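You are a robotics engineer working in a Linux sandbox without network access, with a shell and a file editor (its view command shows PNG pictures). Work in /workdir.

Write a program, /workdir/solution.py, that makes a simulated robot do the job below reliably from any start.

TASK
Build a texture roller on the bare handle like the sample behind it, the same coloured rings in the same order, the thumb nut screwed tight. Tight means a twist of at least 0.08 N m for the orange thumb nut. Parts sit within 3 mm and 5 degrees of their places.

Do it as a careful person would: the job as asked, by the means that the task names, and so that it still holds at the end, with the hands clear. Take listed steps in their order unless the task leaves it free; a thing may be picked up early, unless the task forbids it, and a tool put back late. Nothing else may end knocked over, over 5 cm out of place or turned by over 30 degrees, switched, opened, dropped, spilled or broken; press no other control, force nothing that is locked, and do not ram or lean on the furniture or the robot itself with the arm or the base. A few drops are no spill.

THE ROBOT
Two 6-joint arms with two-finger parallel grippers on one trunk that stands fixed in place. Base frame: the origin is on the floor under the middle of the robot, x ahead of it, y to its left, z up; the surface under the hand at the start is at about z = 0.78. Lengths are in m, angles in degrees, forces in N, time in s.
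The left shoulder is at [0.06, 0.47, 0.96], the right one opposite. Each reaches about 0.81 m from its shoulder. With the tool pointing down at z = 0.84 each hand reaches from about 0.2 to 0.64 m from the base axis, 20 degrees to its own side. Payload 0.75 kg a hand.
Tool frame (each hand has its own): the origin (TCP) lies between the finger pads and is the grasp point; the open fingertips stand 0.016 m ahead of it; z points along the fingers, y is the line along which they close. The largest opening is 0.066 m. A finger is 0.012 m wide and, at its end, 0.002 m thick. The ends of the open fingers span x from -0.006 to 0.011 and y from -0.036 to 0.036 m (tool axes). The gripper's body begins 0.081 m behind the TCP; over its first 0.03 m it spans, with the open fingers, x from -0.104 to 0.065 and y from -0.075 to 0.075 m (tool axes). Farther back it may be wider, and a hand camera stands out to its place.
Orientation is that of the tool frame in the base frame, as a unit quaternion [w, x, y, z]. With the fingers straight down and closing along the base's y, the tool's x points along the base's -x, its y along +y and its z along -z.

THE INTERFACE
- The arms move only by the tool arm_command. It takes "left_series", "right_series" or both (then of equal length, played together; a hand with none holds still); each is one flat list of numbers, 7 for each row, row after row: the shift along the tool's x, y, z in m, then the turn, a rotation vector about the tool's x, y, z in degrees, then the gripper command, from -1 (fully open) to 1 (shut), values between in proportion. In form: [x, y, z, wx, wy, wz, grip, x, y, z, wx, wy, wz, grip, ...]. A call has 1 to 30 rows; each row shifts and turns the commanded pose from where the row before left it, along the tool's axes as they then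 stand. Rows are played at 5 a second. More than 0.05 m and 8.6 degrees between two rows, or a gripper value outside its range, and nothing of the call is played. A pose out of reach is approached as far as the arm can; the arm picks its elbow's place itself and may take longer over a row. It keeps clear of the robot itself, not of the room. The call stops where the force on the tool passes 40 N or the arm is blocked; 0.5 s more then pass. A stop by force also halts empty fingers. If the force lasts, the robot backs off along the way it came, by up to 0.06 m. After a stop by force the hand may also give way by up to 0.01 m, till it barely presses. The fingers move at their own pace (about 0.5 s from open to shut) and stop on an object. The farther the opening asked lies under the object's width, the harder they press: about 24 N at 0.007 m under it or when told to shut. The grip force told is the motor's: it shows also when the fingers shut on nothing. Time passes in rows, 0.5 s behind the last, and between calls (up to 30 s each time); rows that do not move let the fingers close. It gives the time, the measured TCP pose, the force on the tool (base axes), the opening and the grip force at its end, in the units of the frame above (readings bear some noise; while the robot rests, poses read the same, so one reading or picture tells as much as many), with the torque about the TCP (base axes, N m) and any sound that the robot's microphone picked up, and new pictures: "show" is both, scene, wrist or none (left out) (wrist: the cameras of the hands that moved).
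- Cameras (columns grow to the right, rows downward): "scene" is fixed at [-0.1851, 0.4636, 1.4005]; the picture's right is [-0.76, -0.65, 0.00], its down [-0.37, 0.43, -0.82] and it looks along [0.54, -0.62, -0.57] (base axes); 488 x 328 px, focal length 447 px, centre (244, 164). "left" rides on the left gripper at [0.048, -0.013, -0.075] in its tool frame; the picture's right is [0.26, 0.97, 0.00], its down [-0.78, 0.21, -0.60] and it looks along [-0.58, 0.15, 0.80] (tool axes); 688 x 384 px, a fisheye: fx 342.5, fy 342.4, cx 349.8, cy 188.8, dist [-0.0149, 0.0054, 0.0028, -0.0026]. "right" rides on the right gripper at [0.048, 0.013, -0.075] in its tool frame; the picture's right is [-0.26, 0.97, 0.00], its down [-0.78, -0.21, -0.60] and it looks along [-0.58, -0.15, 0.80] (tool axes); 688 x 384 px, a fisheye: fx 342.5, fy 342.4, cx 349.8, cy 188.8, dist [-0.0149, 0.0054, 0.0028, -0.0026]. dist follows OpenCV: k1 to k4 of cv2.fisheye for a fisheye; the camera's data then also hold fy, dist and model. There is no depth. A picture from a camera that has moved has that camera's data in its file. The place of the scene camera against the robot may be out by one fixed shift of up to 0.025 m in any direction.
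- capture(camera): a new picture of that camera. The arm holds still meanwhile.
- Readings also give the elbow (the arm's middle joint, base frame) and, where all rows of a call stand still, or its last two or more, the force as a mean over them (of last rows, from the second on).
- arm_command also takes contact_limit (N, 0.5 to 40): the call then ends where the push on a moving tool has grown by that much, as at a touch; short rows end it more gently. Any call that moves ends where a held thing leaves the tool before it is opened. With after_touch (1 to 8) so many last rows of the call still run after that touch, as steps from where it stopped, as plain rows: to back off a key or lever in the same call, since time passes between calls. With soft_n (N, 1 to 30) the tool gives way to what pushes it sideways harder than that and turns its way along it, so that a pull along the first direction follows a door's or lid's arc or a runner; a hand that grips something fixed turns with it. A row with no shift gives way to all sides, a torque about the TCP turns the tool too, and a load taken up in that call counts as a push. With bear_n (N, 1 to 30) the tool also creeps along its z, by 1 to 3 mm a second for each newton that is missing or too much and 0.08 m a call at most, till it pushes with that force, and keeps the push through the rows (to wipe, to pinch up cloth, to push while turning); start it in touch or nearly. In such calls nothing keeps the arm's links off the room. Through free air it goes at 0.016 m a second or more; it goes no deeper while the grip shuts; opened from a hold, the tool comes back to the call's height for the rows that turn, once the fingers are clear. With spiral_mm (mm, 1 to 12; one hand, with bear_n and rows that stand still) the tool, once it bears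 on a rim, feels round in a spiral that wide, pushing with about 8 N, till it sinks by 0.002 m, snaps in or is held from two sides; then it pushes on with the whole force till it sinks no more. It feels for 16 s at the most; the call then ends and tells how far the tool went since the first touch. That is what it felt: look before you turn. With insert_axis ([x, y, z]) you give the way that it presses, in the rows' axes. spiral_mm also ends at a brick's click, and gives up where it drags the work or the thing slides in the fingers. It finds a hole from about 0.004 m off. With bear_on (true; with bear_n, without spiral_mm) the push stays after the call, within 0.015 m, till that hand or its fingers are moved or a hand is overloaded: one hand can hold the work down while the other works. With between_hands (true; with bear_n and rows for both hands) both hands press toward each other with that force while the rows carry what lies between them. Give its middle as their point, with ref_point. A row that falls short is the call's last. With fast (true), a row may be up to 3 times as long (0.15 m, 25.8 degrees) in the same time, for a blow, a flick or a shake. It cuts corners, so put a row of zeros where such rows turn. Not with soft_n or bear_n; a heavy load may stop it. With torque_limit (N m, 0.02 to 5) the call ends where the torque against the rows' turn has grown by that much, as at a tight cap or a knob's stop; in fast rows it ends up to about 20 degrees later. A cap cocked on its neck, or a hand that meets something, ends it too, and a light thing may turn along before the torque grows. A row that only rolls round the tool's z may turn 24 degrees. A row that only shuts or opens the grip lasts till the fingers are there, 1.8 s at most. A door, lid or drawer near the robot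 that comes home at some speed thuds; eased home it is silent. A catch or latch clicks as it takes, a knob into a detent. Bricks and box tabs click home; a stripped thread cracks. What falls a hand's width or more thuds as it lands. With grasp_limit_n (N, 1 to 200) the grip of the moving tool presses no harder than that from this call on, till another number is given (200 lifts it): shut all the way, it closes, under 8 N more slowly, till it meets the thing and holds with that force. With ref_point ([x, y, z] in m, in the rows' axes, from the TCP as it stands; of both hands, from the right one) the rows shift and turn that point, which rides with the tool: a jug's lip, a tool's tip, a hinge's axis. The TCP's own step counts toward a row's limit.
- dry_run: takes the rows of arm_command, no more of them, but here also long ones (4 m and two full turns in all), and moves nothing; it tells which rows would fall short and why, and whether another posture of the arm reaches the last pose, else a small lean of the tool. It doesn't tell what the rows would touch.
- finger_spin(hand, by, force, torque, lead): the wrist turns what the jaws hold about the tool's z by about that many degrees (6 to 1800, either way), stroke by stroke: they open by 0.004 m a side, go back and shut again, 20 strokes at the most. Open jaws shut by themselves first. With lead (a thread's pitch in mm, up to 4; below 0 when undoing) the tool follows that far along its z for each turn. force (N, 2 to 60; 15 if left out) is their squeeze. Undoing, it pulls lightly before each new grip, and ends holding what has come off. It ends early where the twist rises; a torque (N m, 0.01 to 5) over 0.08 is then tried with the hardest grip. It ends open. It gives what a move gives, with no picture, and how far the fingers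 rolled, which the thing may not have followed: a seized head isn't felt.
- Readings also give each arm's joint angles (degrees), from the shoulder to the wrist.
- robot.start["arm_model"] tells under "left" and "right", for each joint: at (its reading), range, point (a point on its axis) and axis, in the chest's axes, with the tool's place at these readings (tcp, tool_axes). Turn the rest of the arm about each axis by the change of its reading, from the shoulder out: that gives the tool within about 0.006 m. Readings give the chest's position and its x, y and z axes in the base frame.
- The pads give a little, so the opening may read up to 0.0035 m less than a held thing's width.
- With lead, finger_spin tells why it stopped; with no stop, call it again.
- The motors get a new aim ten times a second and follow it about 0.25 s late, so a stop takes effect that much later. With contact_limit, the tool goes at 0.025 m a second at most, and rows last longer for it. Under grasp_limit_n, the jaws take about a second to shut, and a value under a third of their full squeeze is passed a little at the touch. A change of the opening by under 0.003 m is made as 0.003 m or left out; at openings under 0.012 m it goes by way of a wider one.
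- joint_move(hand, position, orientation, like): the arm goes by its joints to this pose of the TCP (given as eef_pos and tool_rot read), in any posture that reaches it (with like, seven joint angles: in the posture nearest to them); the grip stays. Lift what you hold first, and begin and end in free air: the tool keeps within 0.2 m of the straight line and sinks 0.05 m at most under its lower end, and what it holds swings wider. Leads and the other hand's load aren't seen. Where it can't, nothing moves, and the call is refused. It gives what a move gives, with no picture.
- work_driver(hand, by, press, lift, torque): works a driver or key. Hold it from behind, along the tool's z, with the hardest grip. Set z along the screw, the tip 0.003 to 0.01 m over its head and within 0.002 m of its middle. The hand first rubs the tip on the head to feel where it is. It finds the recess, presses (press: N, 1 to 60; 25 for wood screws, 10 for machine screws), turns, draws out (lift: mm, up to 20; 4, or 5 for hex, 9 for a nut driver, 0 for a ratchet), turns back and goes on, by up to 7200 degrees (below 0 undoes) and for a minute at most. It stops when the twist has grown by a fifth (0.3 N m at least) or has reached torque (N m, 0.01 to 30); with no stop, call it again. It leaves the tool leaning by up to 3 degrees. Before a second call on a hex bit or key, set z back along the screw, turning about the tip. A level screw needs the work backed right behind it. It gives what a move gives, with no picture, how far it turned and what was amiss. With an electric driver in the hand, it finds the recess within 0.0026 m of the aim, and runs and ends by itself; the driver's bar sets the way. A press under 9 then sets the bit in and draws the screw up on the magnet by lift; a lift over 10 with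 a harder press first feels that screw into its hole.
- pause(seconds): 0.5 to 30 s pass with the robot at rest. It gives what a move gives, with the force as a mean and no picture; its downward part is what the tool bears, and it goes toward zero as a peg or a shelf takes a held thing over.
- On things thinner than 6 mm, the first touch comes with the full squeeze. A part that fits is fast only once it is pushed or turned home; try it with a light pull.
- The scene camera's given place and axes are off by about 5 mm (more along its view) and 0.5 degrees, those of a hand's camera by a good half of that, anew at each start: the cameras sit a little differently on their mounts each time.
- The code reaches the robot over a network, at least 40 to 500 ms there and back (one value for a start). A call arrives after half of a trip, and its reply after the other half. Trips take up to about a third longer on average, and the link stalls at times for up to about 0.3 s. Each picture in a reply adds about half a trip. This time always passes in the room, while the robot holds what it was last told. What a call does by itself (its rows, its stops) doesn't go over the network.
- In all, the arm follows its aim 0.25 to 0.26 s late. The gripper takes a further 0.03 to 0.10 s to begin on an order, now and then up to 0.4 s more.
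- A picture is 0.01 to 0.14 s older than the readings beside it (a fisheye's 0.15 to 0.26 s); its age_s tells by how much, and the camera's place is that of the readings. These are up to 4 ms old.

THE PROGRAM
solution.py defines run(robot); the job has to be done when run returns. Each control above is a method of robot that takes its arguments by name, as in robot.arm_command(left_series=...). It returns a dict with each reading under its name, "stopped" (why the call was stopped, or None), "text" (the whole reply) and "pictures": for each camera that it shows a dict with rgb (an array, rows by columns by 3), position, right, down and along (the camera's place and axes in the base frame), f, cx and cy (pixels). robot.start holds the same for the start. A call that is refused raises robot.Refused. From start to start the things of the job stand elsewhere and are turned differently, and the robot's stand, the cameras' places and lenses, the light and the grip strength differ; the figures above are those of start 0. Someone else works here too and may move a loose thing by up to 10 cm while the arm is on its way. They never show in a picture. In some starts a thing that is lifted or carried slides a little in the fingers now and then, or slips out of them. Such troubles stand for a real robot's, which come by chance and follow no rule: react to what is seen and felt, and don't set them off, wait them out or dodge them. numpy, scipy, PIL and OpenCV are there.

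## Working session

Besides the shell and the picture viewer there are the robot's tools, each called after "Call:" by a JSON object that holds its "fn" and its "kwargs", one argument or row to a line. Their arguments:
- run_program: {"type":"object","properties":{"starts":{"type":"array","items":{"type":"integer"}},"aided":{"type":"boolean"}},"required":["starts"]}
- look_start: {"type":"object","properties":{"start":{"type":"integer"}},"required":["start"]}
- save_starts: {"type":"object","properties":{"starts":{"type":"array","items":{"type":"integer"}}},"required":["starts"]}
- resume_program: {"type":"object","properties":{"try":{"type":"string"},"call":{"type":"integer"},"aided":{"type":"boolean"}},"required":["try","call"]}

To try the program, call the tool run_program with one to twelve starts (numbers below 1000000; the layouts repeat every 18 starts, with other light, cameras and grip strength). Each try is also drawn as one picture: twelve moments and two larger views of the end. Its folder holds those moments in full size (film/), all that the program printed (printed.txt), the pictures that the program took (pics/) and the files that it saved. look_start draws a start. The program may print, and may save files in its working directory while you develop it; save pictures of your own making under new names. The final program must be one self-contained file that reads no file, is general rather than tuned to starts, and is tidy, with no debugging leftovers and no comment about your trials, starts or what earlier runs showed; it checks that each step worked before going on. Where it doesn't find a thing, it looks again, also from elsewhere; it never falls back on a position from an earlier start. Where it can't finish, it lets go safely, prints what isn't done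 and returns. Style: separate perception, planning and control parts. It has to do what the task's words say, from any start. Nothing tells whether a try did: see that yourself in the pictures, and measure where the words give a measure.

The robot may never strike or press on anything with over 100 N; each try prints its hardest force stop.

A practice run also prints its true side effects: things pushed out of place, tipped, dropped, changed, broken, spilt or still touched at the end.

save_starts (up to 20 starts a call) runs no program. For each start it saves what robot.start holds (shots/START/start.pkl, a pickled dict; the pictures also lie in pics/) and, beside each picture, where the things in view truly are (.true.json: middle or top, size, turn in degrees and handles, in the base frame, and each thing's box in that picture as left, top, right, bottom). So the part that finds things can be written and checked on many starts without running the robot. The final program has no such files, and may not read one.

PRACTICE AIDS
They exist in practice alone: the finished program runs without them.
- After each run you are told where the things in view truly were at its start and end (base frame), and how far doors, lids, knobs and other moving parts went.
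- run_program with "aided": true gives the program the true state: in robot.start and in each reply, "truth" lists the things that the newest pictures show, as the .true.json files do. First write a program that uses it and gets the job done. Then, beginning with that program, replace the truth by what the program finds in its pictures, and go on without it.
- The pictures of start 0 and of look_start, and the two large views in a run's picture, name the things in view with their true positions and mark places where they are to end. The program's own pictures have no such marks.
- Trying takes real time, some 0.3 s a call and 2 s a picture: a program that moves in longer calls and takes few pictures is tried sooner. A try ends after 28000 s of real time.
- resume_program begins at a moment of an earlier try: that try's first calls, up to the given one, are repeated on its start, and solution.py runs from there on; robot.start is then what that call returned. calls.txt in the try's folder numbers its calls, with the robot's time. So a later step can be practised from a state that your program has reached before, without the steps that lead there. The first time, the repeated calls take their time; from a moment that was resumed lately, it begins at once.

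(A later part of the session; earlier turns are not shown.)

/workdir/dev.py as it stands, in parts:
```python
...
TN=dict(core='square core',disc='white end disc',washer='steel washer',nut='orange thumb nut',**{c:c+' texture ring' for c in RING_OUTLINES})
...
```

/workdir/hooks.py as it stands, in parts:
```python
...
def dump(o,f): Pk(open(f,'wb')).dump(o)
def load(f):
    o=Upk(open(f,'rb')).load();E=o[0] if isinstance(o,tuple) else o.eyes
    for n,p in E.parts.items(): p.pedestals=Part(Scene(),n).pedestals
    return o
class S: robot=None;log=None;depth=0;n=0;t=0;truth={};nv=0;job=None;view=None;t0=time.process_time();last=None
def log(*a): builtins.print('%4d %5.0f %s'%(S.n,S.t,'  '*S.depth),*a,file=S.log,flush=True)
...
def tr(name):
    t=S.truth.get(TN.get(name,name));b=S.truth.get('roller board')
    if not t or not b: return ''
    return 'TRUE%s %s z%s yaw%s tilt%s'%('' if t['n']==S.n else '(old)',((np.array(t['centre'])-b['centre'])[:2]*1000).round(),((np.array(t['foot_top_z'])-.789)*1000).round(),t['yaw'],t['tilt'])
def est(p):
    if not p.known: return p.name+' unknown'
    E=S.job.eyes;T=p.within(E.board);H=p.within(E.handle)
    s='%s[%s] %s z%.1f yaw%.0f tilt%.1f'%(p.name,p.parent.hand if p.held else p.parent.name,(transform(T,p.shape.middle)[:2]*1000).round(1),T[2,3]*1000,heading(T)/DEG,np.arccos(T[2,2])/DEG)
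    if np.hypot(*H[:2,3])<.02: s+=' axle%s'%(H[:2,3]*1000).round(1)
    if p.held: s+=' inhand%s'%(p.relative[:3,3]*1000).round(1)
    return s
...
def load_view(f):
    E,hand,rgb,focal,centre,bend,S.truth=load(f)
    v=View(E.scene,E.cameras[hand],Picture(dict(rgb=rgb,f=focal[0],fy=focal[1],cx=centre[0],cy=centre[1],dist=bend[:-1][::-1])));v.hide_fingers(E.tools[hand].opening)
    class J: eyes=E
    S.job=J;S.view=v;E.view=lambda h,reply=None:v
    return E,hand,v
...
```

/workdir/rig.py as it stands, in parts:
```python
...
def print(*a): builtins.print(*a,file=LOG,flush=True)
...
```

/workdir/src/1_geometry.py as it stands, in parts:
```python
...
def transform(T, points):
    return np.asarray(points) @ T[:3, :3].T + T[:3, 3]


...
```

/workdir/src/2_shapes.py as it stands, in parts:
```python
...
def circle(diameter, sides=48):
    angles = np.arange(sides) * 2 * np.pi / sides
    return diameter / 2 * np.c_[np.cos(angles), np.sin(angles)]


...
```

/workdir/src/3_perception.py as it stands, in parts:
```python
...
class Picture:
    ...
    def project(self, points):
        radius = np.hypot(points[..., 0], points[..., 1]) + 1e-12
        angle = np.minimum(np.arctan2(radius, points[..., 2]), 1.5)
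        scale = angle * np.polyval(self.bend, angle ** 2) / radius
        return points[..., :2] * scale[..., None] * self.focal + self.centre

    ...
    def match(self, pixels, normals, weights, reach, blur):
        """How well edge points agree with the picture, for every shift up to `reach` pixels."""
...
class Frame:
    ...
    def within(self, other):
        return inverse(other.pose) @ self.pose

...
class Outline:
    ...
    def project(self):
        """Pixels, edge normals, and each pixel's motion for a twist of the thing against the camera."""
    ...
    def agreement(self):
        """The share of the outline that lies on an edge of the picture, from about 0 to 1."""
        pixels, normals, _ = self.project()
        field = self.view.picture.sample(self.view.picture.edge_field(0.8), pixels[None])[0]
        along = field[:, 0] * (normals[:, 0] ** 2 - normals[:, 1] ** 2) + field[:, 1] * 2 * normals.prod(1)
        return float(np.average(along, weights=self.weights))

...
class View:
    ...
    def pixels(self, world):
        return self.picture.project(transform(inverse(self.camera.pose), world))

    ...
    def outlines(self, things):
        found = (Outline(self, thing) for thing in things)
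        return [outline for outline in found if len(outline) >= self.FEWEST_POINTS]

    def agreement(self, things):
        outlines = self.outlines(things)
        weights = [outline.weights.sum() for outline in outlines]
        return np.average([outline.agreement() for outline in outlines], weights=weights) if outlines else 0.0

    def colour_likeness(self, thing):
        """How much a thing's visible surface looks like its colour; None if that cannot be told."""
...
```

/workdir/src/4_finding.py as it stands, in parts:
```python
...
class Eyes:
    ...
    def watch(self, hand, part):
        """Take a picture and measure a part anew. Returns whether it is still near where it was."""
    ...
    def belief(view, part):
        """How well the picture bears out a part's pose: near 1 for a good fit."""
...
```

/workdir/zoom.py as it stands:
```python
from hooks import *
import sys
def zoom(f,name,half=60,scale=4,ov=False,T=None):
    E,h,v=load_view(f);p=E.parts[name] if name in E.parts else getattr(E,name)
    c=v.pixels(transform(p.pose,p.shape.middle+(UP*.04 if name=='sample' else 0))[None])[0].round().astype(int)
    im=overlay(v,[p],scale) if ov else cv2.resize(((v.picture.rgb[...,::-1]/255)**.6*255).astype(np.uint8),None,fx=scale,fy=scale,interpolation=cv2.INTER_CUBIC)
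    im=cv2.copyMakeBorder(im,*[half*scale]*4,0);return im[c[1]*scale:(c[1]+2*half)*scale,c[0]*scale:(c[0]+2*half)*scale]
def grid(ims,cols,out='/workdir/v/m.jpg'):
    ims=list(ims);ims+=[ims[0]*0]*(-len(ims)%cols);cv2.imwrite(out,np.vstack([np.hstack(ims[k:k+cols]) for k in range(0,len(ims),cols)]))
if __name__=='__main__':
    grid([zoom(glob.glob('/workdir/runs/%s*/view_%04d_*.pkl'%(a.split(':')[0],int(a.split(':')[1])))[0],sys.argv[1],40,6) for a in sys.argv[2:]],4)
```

```bash
cd /workdir && cat > stat1.py <<'E'
import re,glob,numpy as np,sys
L=[];mins=[]
for r in sorted(sum([glob.glob('runs/%s*'%a) for a in sys.argv[1:]],[])):
    rows=[]
    for l in open(r+'/steps.txt'):
        v=[float(x) for x in re.findall(r'-?\d+\.?\d*',l)]
        rows.append(v[:7])
    a=np.array(rows);lat=np.hypot(a[:,4],a[:,5])
    print(r[-11:],len(a),'z lag pct',np.percentile(a[:,6],[0,1,10,50,90,99,100]).round(1),'lat',np.percentile(lat,[50,90,99,100]).round(1),'at',a[a[:,6].argmin(),0],a[lat.argmax(),0])
E
python stat1.py 017 020 022; cat runs/02[02]*/log.txt | grep -oE 'fix-?[0-9.]+' | grep -v 'fix$' | sed 's/fix//' | python -c "
import sys,numpy as np
a=np.array([float(x) for x in sys.stdin]);print(np.histogram(a,np.arange(-.1,1,.1)))"; grep -E 'fix(-?0\.[0-3])' runs/02[02]*/log.txt | grep -v start60 | sed -E 's/ +/ /g' | cut -c6-150 | head -30
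```

```text
(array([  7,  12,   6,   8,   6,  13, 226, 775, 153,  20]), array([-0.1,  0. ,  0.1,  0.2,  0.3,  0.4,  0.5,  0.6,  0.7,  0.8,  0.9]))
022_start45/log.txt: 42 102 watch True blue[board] [ -0.3 227.6] z-0.3 yaw0 tilt0.1 b1.72 fix0.22 TRUE [ 0. 228.] z[ 0. 12.] yaw-90.0 tilt0
022_start45/log.txt: 44 104 watch True blue[board] [ -0.4 227.7] z-0.3 yaw0 tilt0.2 b1.73 fix0.12 TRUE [ 0. 228.] z[ 0. 12.] yaw-90.0 tilt0
022_start52/log.txt: 45 81 watch True blue[board] [ -0.6 227.4] z-0.1 yaw0 tilt0.2 b1.73 fix0.16 TRUE [ 0. 228.] z[ 0. 12.] yaw-90.0 tilt0
022_start52/log.txt: 47 83 watch True blue[board] [ -0.5 227.5] z-0.1 yaw0 tilt0.2 b1.75 fix0.18 TRUE [ 0. 228.] z[ 0. 12.] yaw-90.0 tilt0
022_start52/log.txt: 121 186 watch True red[board] [-78.1 227.6] z-0.3 yaw0 tilt0.2 b1.41 fix0.38 TRUE [-78. 228.] z[ 0. 12.] yaw-90.0 tilt0
022_start52/log.txt: 421 630 watch False nut unknown b0.00 fix0.37 TRUE [-102. -123.] z[21. 59.] yaw-82.0 tilt59
022_start54/log.txt: 318 571 watch True nut[board] [ -20. -370.7] z-8.9 yaw-1 tilt0.1 b0.79 fix0.00 TRUE [ -18. -370.] z[-9. 5.] yaw-26.0 tilt0
022_start54/log.txt: 320 574 watch True nut[board] [ -20.3 -370.7] z-8.9 yaw-1 tilt0.1 b0.77 fix0.00 TRUE [ -18. -370.] z[-9. 5.] yaw-26.0 tilt0
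022_start65/log.txt: 63 104 watch True blue[board] [ -1. 227.] z-0.3 yaw0 tilt0.1 b1.75 fix0.01 TRUE [ 0. 228.] z[ 0. 12.] yaw-90.0 tilt0
022_start65/log.txt: 65 105 watch True blue[board] [ -1. 227.2] z-0.2 yaw0 tilt0.1 b1.77 fix-0.00 TRUE [ 0. 228.] z[ 0. 12.] yaw-90.0 tilt0
022_start65/log.txt: 146 208 watch True red[board] [-78.5 227.4] z-0.6 yaw0 tilt0.2 b1.43 fix0.12 TRUE [-78. 228.] z[ 0. 12.] yaw-90.0 tilt0
022_start65/log.txt: 440 630 watch True nut[handle] [-50.8 40.4] z97.2 yaw2 tilt0.7 axle[ 0.4 -0.2] b0.95 fix0.29 TRUE [-50. 41.] z[ 97. 111.] ya
022_start65/log.txt: 445 646 watch True nut[handle] [-50.8 40.4] z96.6 yaw2 tilt0.9 axle[ 0.4 -0.3] b0.95 fix0.30 TRUE [-50. 41.] z[ 97. 111.] ya
022_start65/log.txt: 452 663 watch True nut[handle] [-50.7 40.8] z95.5 yaw2 tilt0.5 axle[ 0.5 -0. ] b0.94 fix0.30 TRUE [-50. 41.] z[ 96. 110.] ya
022_start65/log.txt: 458 680 watch True nut[handle] [-50.7 40.7] z94.8 yaw2 tilt0.7 axle[ 0.5 -0.1] b0.94 fix0.29 TRUE [-50. 41.] z[ 95. 109.] ya
022_start65/log.txt: 464 701 watch True nut[handle] [-50.7 40.7] z93.9 yaw2 tilt0.4 axle[0.4 0. ] b0.93 fix0.34 TRUE [-50. 41.] z[ 94. 108.] yaw1
022_start65/log.txt: 469 719 watch True nut[handle] [-50.8 40.8] z93.3 yaw2 tilt0.7 axle[0.5 0. ] b0.95 fix0.32 TRUE [-50. 41.] z[ 93. 107.] yaw7
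022_start65/log.txt: 480 738 watch True nut[handle] [-50.8 40.8] z92.6 yaw1 tilt0.6 axle[0.4 0. ] b0.92 fix0.27 TRUE [-50. 41.] z[ 92. 106.] yaw1
022_start65/log.txt: 487 747 watch True nut[handle] [-50.9 40.6] z92.5 yaw2 tilt0.8 axle[0.3 0.1] b0.89 fix0.27 TRUE [-50. 41.] z[ 92. 106.] yaw8Traceback (most recent call last):
  File "/workdir/stat1.py", line 5, in <module>
    for l in open(r+'/steps.txt'):
             ~~~~^^^^^^^^^^^^^^^^
FileNotFoundError: [Errno 2] No such file or directory: 'runs/017_start11/steps.txt'
```

```bash
cd /workdir && python stat1.py 020 022; cat > t18.py <<'E'
"""replay all watches offline; record belief parts and errors"""
from hooks import *
import sys,re
out=[]
for r in sorted(sum([glob.glob('/workdir/runs/%s*'%a) for a in sys.argv[2:]],[])):
    for l in open(r+'/log.txt'):
        m=re.match(r'\s*(\d+)\s+\d+\s+watch (\w+) (\w+)',l)
        if not m: continue
        n,name=int(m[1]),m[3];E,h,v=load_view(glob.glob(r+'/view_%04d_*.pkl'%n)[0]);p=E.parts[name]
        if not p.known: continue
        state='held' if p.held else 'axle' if p.parent is E.handle else 'board'
        ok=E.watch(h,p);t=S.truth.get(TN.get(name,name));b=S.truth['roller board']
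        d=dict(run=r[-11:],n=n,name=name,state=state,ok=ok,fresh=bool(t and t['n']==n))
        fx=v.outlines([E.board,E.label,E.sample,E.handle]);d['fixw']=sum(o.weights.sum() for o in fx);d['fix']=v.agreement([E.board,E.label,E.sample,E.handle])
        if p.known and t:
            T=p.within(E.board);o=v.outlines([p])
            d.update(xy=np.hypot(*(transform(T,p.shape.middle)[:2]-(np.array(t['centre'])-b['centre'])[:2]))*1000,z=(transform(T,p.shape.middle)[2]-(t['centre'][2]-.789))*1000,tilt=np.arccos(T[2,2])/DEG-t['tilt'],belief=E.belief(v,p),like=v.colour_likeness(p),agree=o[0].agreement() if o else 0,w=o[0].weights.sum() if o else 0)
        out.append(d)
pickle.dump(out,open(sys.argv[1],'wb'))
E
export OMP_NUM_THREADS=1; (python t18.py /tmp/w1.pkl 020 022_start4 022_start6 &  python t18.py /tmp/w2.pkl 022_start5; wait) 2>&1 | tail -5
```

```text
020_start38 237 z lag pct [-7.9 -7.4 -6.2 -1.9 10.3 15.9 18.6] lat [1.6 2.8 4.4 5.1] at 71.0 197.0
020_start40 252 z lag pct [-10.9  -7.7  -4.6  -0.9   9.4  12.4  15.3] lat [1.8 3.3 5.5 5.9] at 410.0 113.0
020_start41 232 z lag pct [-21.  -18.7  -7.4  -3.2   5.2  12.6  17.3] lat [1.7 4.1 9.6 9.9] at 47.0 47.0
020_start50 258 z lag pct [-6.7 -6.2 -5.  -0.8 11.6 15.  16.1] lat [2.2 4.1 7.2 8.5] at 121.0 300.0
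022_start45 193 z lag pct [-19.8 -17.9  -6.9  -4.3   4.8  14.6  15.5] lat [1.6 3.3 6.8 7. ] at 315.0 315.0
022_start51 212 z lag pct [-7.3 -6.9 -6.1 -3.9  5.5  9.9 12. ] lat [1.5 2.6 4.2 4.8] at 309.0 340.0
022_start52 255 z lag pct [-20.6 -19.9 -13.6  -4.5   2.9  17.8  21.8] lat [ 2.8  8.5 11.2 12.2] at 314.0 406.0
022_start53 212 z lag pct [-7.2 -6.8 -5.1 -2.1 13.3 17.  19.7] lat [1.8 3.4 4.7 5.4] at 86.0 318.0
022_start54 225 z lag pct [-13.4  -9.6  -6.5  -2.8  10.3  15.   17.2] lat [2.2 3.7 5.4 5.9] at 96.0 96.0
022_start55 242 z lag pct [-20.8 -18.5  -6.   -2.9   1.8   9.1   9.8] lat [1.7 3.5 6.3 7.2] at 49.0 49.0
022_start57 200 z lag pct [-15.3 -12.8  -6.9  -2.9   3.9  11.   11.7] lat [1.9 3.3 5.1 5.9] at 323.0 323.0
022_start59 249 z lag pct [-7.4 -6.7 -5.4 -2.1  9.1 13.7 15.9] lat [1.7 3.  4.1 4.4] at 117.0 65.0
022_start60 195 z lag pct [-20.8 -18.1  -6.4  -3.5   1.   14.   14.2] lat [ 2.1  4.7 40.7 41.4] at 300.0 299.0
022_start61 227 z lag pct [-6.6 -6.5 -5.3 -2.8  9.6 12.6 13. ] lat [1.6 2.8 4.8 4.9] at 238.0 215.0
022_start62 211 z lag pct [-5.6 -5.3 -4.8 -2.8  1.4  9.3 16. ] lat [1.6 2.8 4.1 4.7] at 162.0 317.0
022_start65 268 z lag pct [-20.9 -19.4  -9.   -1.9   7.5  11.6  12.1] lat [2.3 4.7 8.4 9.3] at 279.0 279.0
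```

```bash
cd /workdir && cat > t19.py <<'E'
import pickle,sys,numpy as np
D=sum([pickle.load(open(f,'rb')) for f in sys.argv[1:]],[])
D=[d for d in D if not(d['run'].endswith('60') and d['n']>286) and not (d['run'].endswith('52') and d['n']>397)]
grp=lambda n:n if n in('core','disc','washer','nut','black') else 'ring'
pc=lambda v,q,k=2:' '.join('%.*f'%(k,x) for x in np.percentile(v,q)) if len(v) else '-'
for g in('core','ring','black','disc','washer','nut'):
    for s in('board','held','axle'):
        a=[d for d in D if grp(d['name'])==g and d['state']==s];o=[d for d in a if 'xy' in d];f=[d for d in o if d['fresh']]
        print(g,s,len(a),'fail',sum(not d['ok'] for d in a),'| b',pc([d['belief'] for d in o],[0,5,50]),'| like',pc([d['like'] for d in o if d['like'] is not None],[0,5,50]),'| xy',pc([d['xy'] for d in f],[50,95,100],1),'| z',pc([d['z'] for d in f],[0,5,50,95,100],1),'| tilt',pc([abs(d['tilt']) for d in f],[95,100],1))
print('low fix',sorted((round(d['fix'],2),round(d['fixw']),d['state']) for d in D if d['fix']<.4))
print([(d['run'],d['n'],d['name'],d['state']) for d in D if not d['ok']])
print([(d['run'],d['n'],d['name'],d['state'],round(d['xy'],1),round(d['z'],1),round(d['tilt'])) for d in D if 'xy' in d and d['fresh'] and (d['xy']>2.8 or abs(d['z'])>2.3 or abs(d['tilt'])>4.5)])
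E
python t19.py /tmp/w1.pkl /tmp/w2.pkl; ./lg 022_start54 86 100; awk '$1>=88 && $1<=100' runs/022_start54/steps.txt | sed -E 's/ +/ /g'
```

```text
core board 48 fail 0 | b 0.50 0.61 0.93 | like 0.27 0.33 0.60 | xy 0.6 1.7 1.9 | z -0.8 -0.6 -0.3 -0.1 0.2 | tilt 0.5 0.6
core held 55 fail 0 | b 0.50 0.55 0.95 | like 0.26 0.31 0.51 | xy 0.5 0.9 1.7 | z -1.2 -0.6 0.5 1.7 2.3 | tilt 0.6 0.8
core axle 21 fail 1 | b 0.67 0.74 0.91 | like 0.36 0.51 0.64 | xy 0.3 0.8 1.2 | z -0.3 -0.2 0.7 2.5 2.5 | tilt 0.7 1.2
ring board 128 fail 0 | b 1.19 1.26 1.41 | like 0.70 0.75 0.84 | xy 0.5 0.8 1.4 | z -0.9 -0.5 0.1 0.5 0.7 | tilt 0.3 0.4
ring held 192 fail 0 | b 1.19 1.26 1.44 | like 0.69 0.73 0.81 | xy 0.6 1.1 1.6 | z -1.2 -0.8 -0.1 0.8 1.8 | tilt 0.9 1.2
ring axle 64 fail 0 | b 0.96 1.07 1.27 | like 0.74 0.75 0.83 | xy 0.5 0.8 1.0 | z -0.8 -0.7 -0.1 0.6 0.8 | tilt 1.2 1.8
black board 32 fail 0 | b 1.42 1.43 1.50 | like 0.56 0.57 0.72 | xy 0.9 1.2 1.4 | z -0.0 0.1 0.3 0.6 0.7 | tilt 0.4 0.4
black held 48 fail 0 | b 1.22 1.30 1.44 | like 0.68 0.69 0.77 | xy 0.6 1.0 1.4 | z -0.7 -0.5 0.4 1.1 1.4 | tilt 1.1 1.5
black axle 16 fail 0 | b 1.26 1.30 1.38 | like 0.73 0.73 0.82 | xy 0.6 1.1 1.2 | z -0.2 -0.2 0.3 0.9 1.0 | tilt 0.8 0.8
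disc board 40 fail 0 | b 0.75 0.79 1.00 | like 0.51 0.62 0.83 | xy 0.7 1.2 1.3 | z -0.4 -0.2 0.2 0.6 0.6 | tilt 0.5 0.6
disc held 55 fail 3 | b -0.18 0.42 0.86 | like 0.20 0.31 0.54 | xy 0.7 1.8 2.0 | z -1.4 -1.2 -0.3 0.8 1.4 | tilt 1.8 2.1
disc axle 16 fail 0 | b 0.81 0.83 0.95 | like 0.51 0.55 0.66 | xy 0.6 1.1 1.2 | z -0.7 -0.6 -0.1 0.3 0.7 | tilt 1.4 1.7
washer board 44 fail 0 | b 0.72 0.78 0.91 | like - | xy 0.6 1.4 1.7 | z -0.5 -0.2 0.3 0.7 1.0 | tilt 0.3 0.3
washer held 57 fail 0 | b 0.51 0.61 0.84 | like - | xy 0.9 2.6 3.7 | z -4.4 -2.9 -0.4 0.7 1.0 | tilt 5.3 21.2
washer axle 15 fail 0 | b 0.72 0.76 0.87 | like - | xy 0.7 1.3 1.4 | z -1.1 -0.9 -0.2 0.3 0.6 | tilt 1.8 2.0
nut board 42 fail 0 | b 0.73 0.73 0.89 | like 0.68 0.69 0.79 | xy 1.0 2.1 2.4 | z -0.6 -0.3 0.1 0.3 0.4 | tilt 0.2 0.2
nut held 53 fail 0 | b 0.65 0.73 0.90 | like 0.69 0.72 0.82 | xy 0.8 1.3 1.6 | z -1.8 -1.1 -0.2 1.6 1.8 | tilt 1.3 3.2
nut axle 164 fail 1 | b 0.71 0.81 0.92 | like 0.68 0.69 0.77 | xy 1.1 1.9 2.8 | z -0.7 -0.3 0.4 1.2 1.6 | tilt 0.9 1.3
low fix [(0.0, 0, 'board'), (0.0, 0, 'board'), (np.float64(-0.0), 21, 'board'), (np.float64(0.01), 21, 'board'), (np.float64(0.12), 22, 'board'), (np.float64(0.12), 27, 'board'), (np.float64(0.16), 21, 'board'), (np.float64(0.18), 20, 'board'), (np.float64(0.22), 28, 'board'), (np.float64(0.27), 47, 'axle'), (np.float64(0.27), 52, 'axle'), (np.float64(0.29), 51, 'axle'), (np.float64(0.29), 52, 'axle'), (np.float64(0.3), 49, 'axle'), (np.float64(0.3), 50, 'axle'), (np.float64(0.32), 53, 'axle'), (np.float64(0.34), 55, 'axle'), (np.float64(0.38), 27, 'board'), (np.float64(0.4), 37, 'board'), (np.float64(0.4), 56, 'board')]
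[('022_start53', 50, 'core', 'axle'), ('022_start53', 400, 'nut', 'axle'), ('022_start59', 243, 'disc', 'held'), ('022_start59', 251, 'disc', 'held'), ('022_start59', 252, 'disc', 'held')]
[('020_start40', 343, 'washer', 'held', np.float64(1.1), np.float64(-2.9), 0), ('020_start40', 357, 'washer', 'held', np.float64(2.3), np.float64(-4.4), 6), ('022_start60', 284, 'washer', 'held', np.float64(0.8), np.float64(0.7), 21), ('022_start61', 64, 'core', 'axle', np.float64(0.2), np.float64(2.5), 0), ('022_start61', 311, 'washer', 'held', np.float64(2.0), np.float64(-2.6), 4), ('022_start61', 314, 'washer', 'held', np.float64(2.4), np.float64(-1.9), -5), ('022_start61', 327, 'washer', 'held', np.float64(3.7), np.float64(-1.9), -9), ('022_start51', 70, 'core', 'axle', np.float64(0.5), np.float64(2.5), 0), ('022_start51', 314, 'washer', 'held', np.float64(2.3), np.float64(-2.4), 1), ('022_start51', 329, 'washer', 'held', np.float64(3.1), np.float64(-4.1), 3), ('022_start57', 271, 'washer', 'held', np.float64(1.9), np.float64(-2.6), 1), ('022_start57', 280, 'washer', 'held', np.float64(1.8), np.float64(-2.5), 0), ('022_start57', 292, 'washer', 'held', np.float64(3.2), np.float64(-3.2), 4)]
99 settled 16 [0.6 1.1 -2.4] q[58 37 69 7 72 29]
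100 watch True blue[left] [-49.3 40.5] z72.0 yaw-27 tilt7.5 axle[-0.4 0.6] inhand[3.9 0.1 17.1] b1.59 fix0.64 TRUE [-49 40] z[69 86] yaw-118.0 tilt7
88 left [ 0.3 -0.6 20.6] lag [-1. 2.2 -6.4] F [0.7, -2.5, 3.0]
89 left [ 0.3 -0.4 18.5] lag [-1. 2.3 -6.8] F [1.6, -2.0, 3.5]
90 left [-0.7 1.2 13.7] lag [-0.1 1.1 -4.3] F [1.6, -3.7, 2.9]
91 left [-0.7 1.6 11.5] lag [ 0.5 -0.2 -4.6] F [-2.3, 3.7, 2.2]
92 left [ 1. -1.4 10.1] lag [-0.5 1.4 -5.7] F [1.2, 0.1, 2.4]
93 left [ 1.2 -1.1 9.5] lag [-1.4 2. -7.6] F [-1.5, 2.4, 5.0]
94 left [ 1.2 -1.1 9.4] lag [ -2.2 2.6 -10. ] F [-1.9, 2.5, 5.6]
95 left [ 1.5 -1.4 7.9] lag [ -3.2 3.4 -11. ] F [4.6, -7.8, 11.8]
96 left [ 1.6 -1.3 7.8] lag [ -4.3 4.1 -13.4] F [1.1, -1.4, 10.0]
97 left [-0.6 1.8 0.1] lag [-3.2 2.2 -7.9] F [0.5, -1.5, 2.8]
98 left [-0.7 1.8 -0.7] lag [-2.8 1.1 -7.1] F [3.1, -4.4, 4.3]
99 left [ 0.6 1.1 -2.4] lag [-3.6 0.6 -5.4] F [5.5, -7.2, 5.5]
```

```bash
cd /workdir && OMP_NUM_THREADS=1 python - <<'E'
from zoom import *
g=lambda r,n:glob.glob('/workdir/runs/%s*/view_%04d_*.pkl'%(r,n))[0]
A=[];B=[]
for r,n in (('020_start40',343),('020_start40',357),('022_start61',311),('022_start61',327),('022_start51',314),('022_start57',271)):
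    E,h,v=load_view(g(r,n));p=E.parts['washer'];b=est(p);E.watch(h,p);print(r,n,b[b.index('inhand'):],est(p),tr('washer'))
    c=v.pixels(transform(p.pose,p.shape.middle)[None])[0].round().astype(int);s=3;half=50
    im=cv2.resize(((v.picture.rgb[...,::-1]/255)**.7*255).astype(np.uint8),None,fx=s,fy=s,interpolation=cv2.INTER_CUBIC)
    cut=lambda im:im[(c[1]-half)*s:(c[1]+half)*s,(c[0]-half)*s:(c[0]+half)*s].copy()
    A.append(cut(im))
    for q in v.outlines([p])[0].project()[0]: cv2.circle(im,tuple(((q+.5)*s).astype(int)),1,(0,0,255),-1)
    B.append(cut(im))
grid(A+B,6)
E
```

```text
020_start40 343 inhand[ 3.7  0.3 18. ] washer[left] [-49.1  40.4] z108.6 yaw165 tilt0.5 axle[1.3 0.2] inhand[ 3.3  0.4 18.5] TRUE(old) [-50.  41.] z[111. 114.] yaw74.0 tilt0
020_start40 357 inhand[ 3.3  0.4 18.5] washer[left] [-49.3  39.4] z92.1 yaw165 tilt5.7 axle[ 0.9 -0.7] inhand[ 2.2  0.8 20. ] TRUE(old) [-51.  41.] z[96. 99.] yaw74.0 tilt0
022_start61 311 inhand[ 2.5  0.1 16.2] washer[left] [-48.2  40. ] z105.9 yaw-45 tilt6.3 axle[ 1.5 -0. ] inhand[ 0.6  0.7 18.6] TRUE(old) [-50.  41.] z[109. 112.] yaw-135.0 tilt2
022_start61 327 inhand[ 0.8  0.6 18.2] washer[left] [-48.7  40.2] z93.6 yaw-44 tilt0.2 axle[1.2 0.2] inhand[ 0.9  0.6 18.1] TRUE(old) [-52.  42.] z[ 94. 100.] yaw-135.0 tilt9
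022_start51 314 inhand[ 3.6  0.3 18.1] washer[left] [-48.7  40.6] z108.1 yaw16 tilt0.7 axle[1.  0.3] inhand[ 3.2  0.5 18.7] TRUE(old) [-51.  41.] z[110. 113.] yaw-74.0 tilt0
022_start57 271 inhand[ 3.2  0.  14. ] washer[right] [-46.2  40.7] z124.9 yaw46 tilt1.6 axle[3.8 0.5] inhand[ 2.9 -0.4 14.7] TRUE(old) [-48.  40.] z[127. 130.] yaw-45.0 tilt1
```

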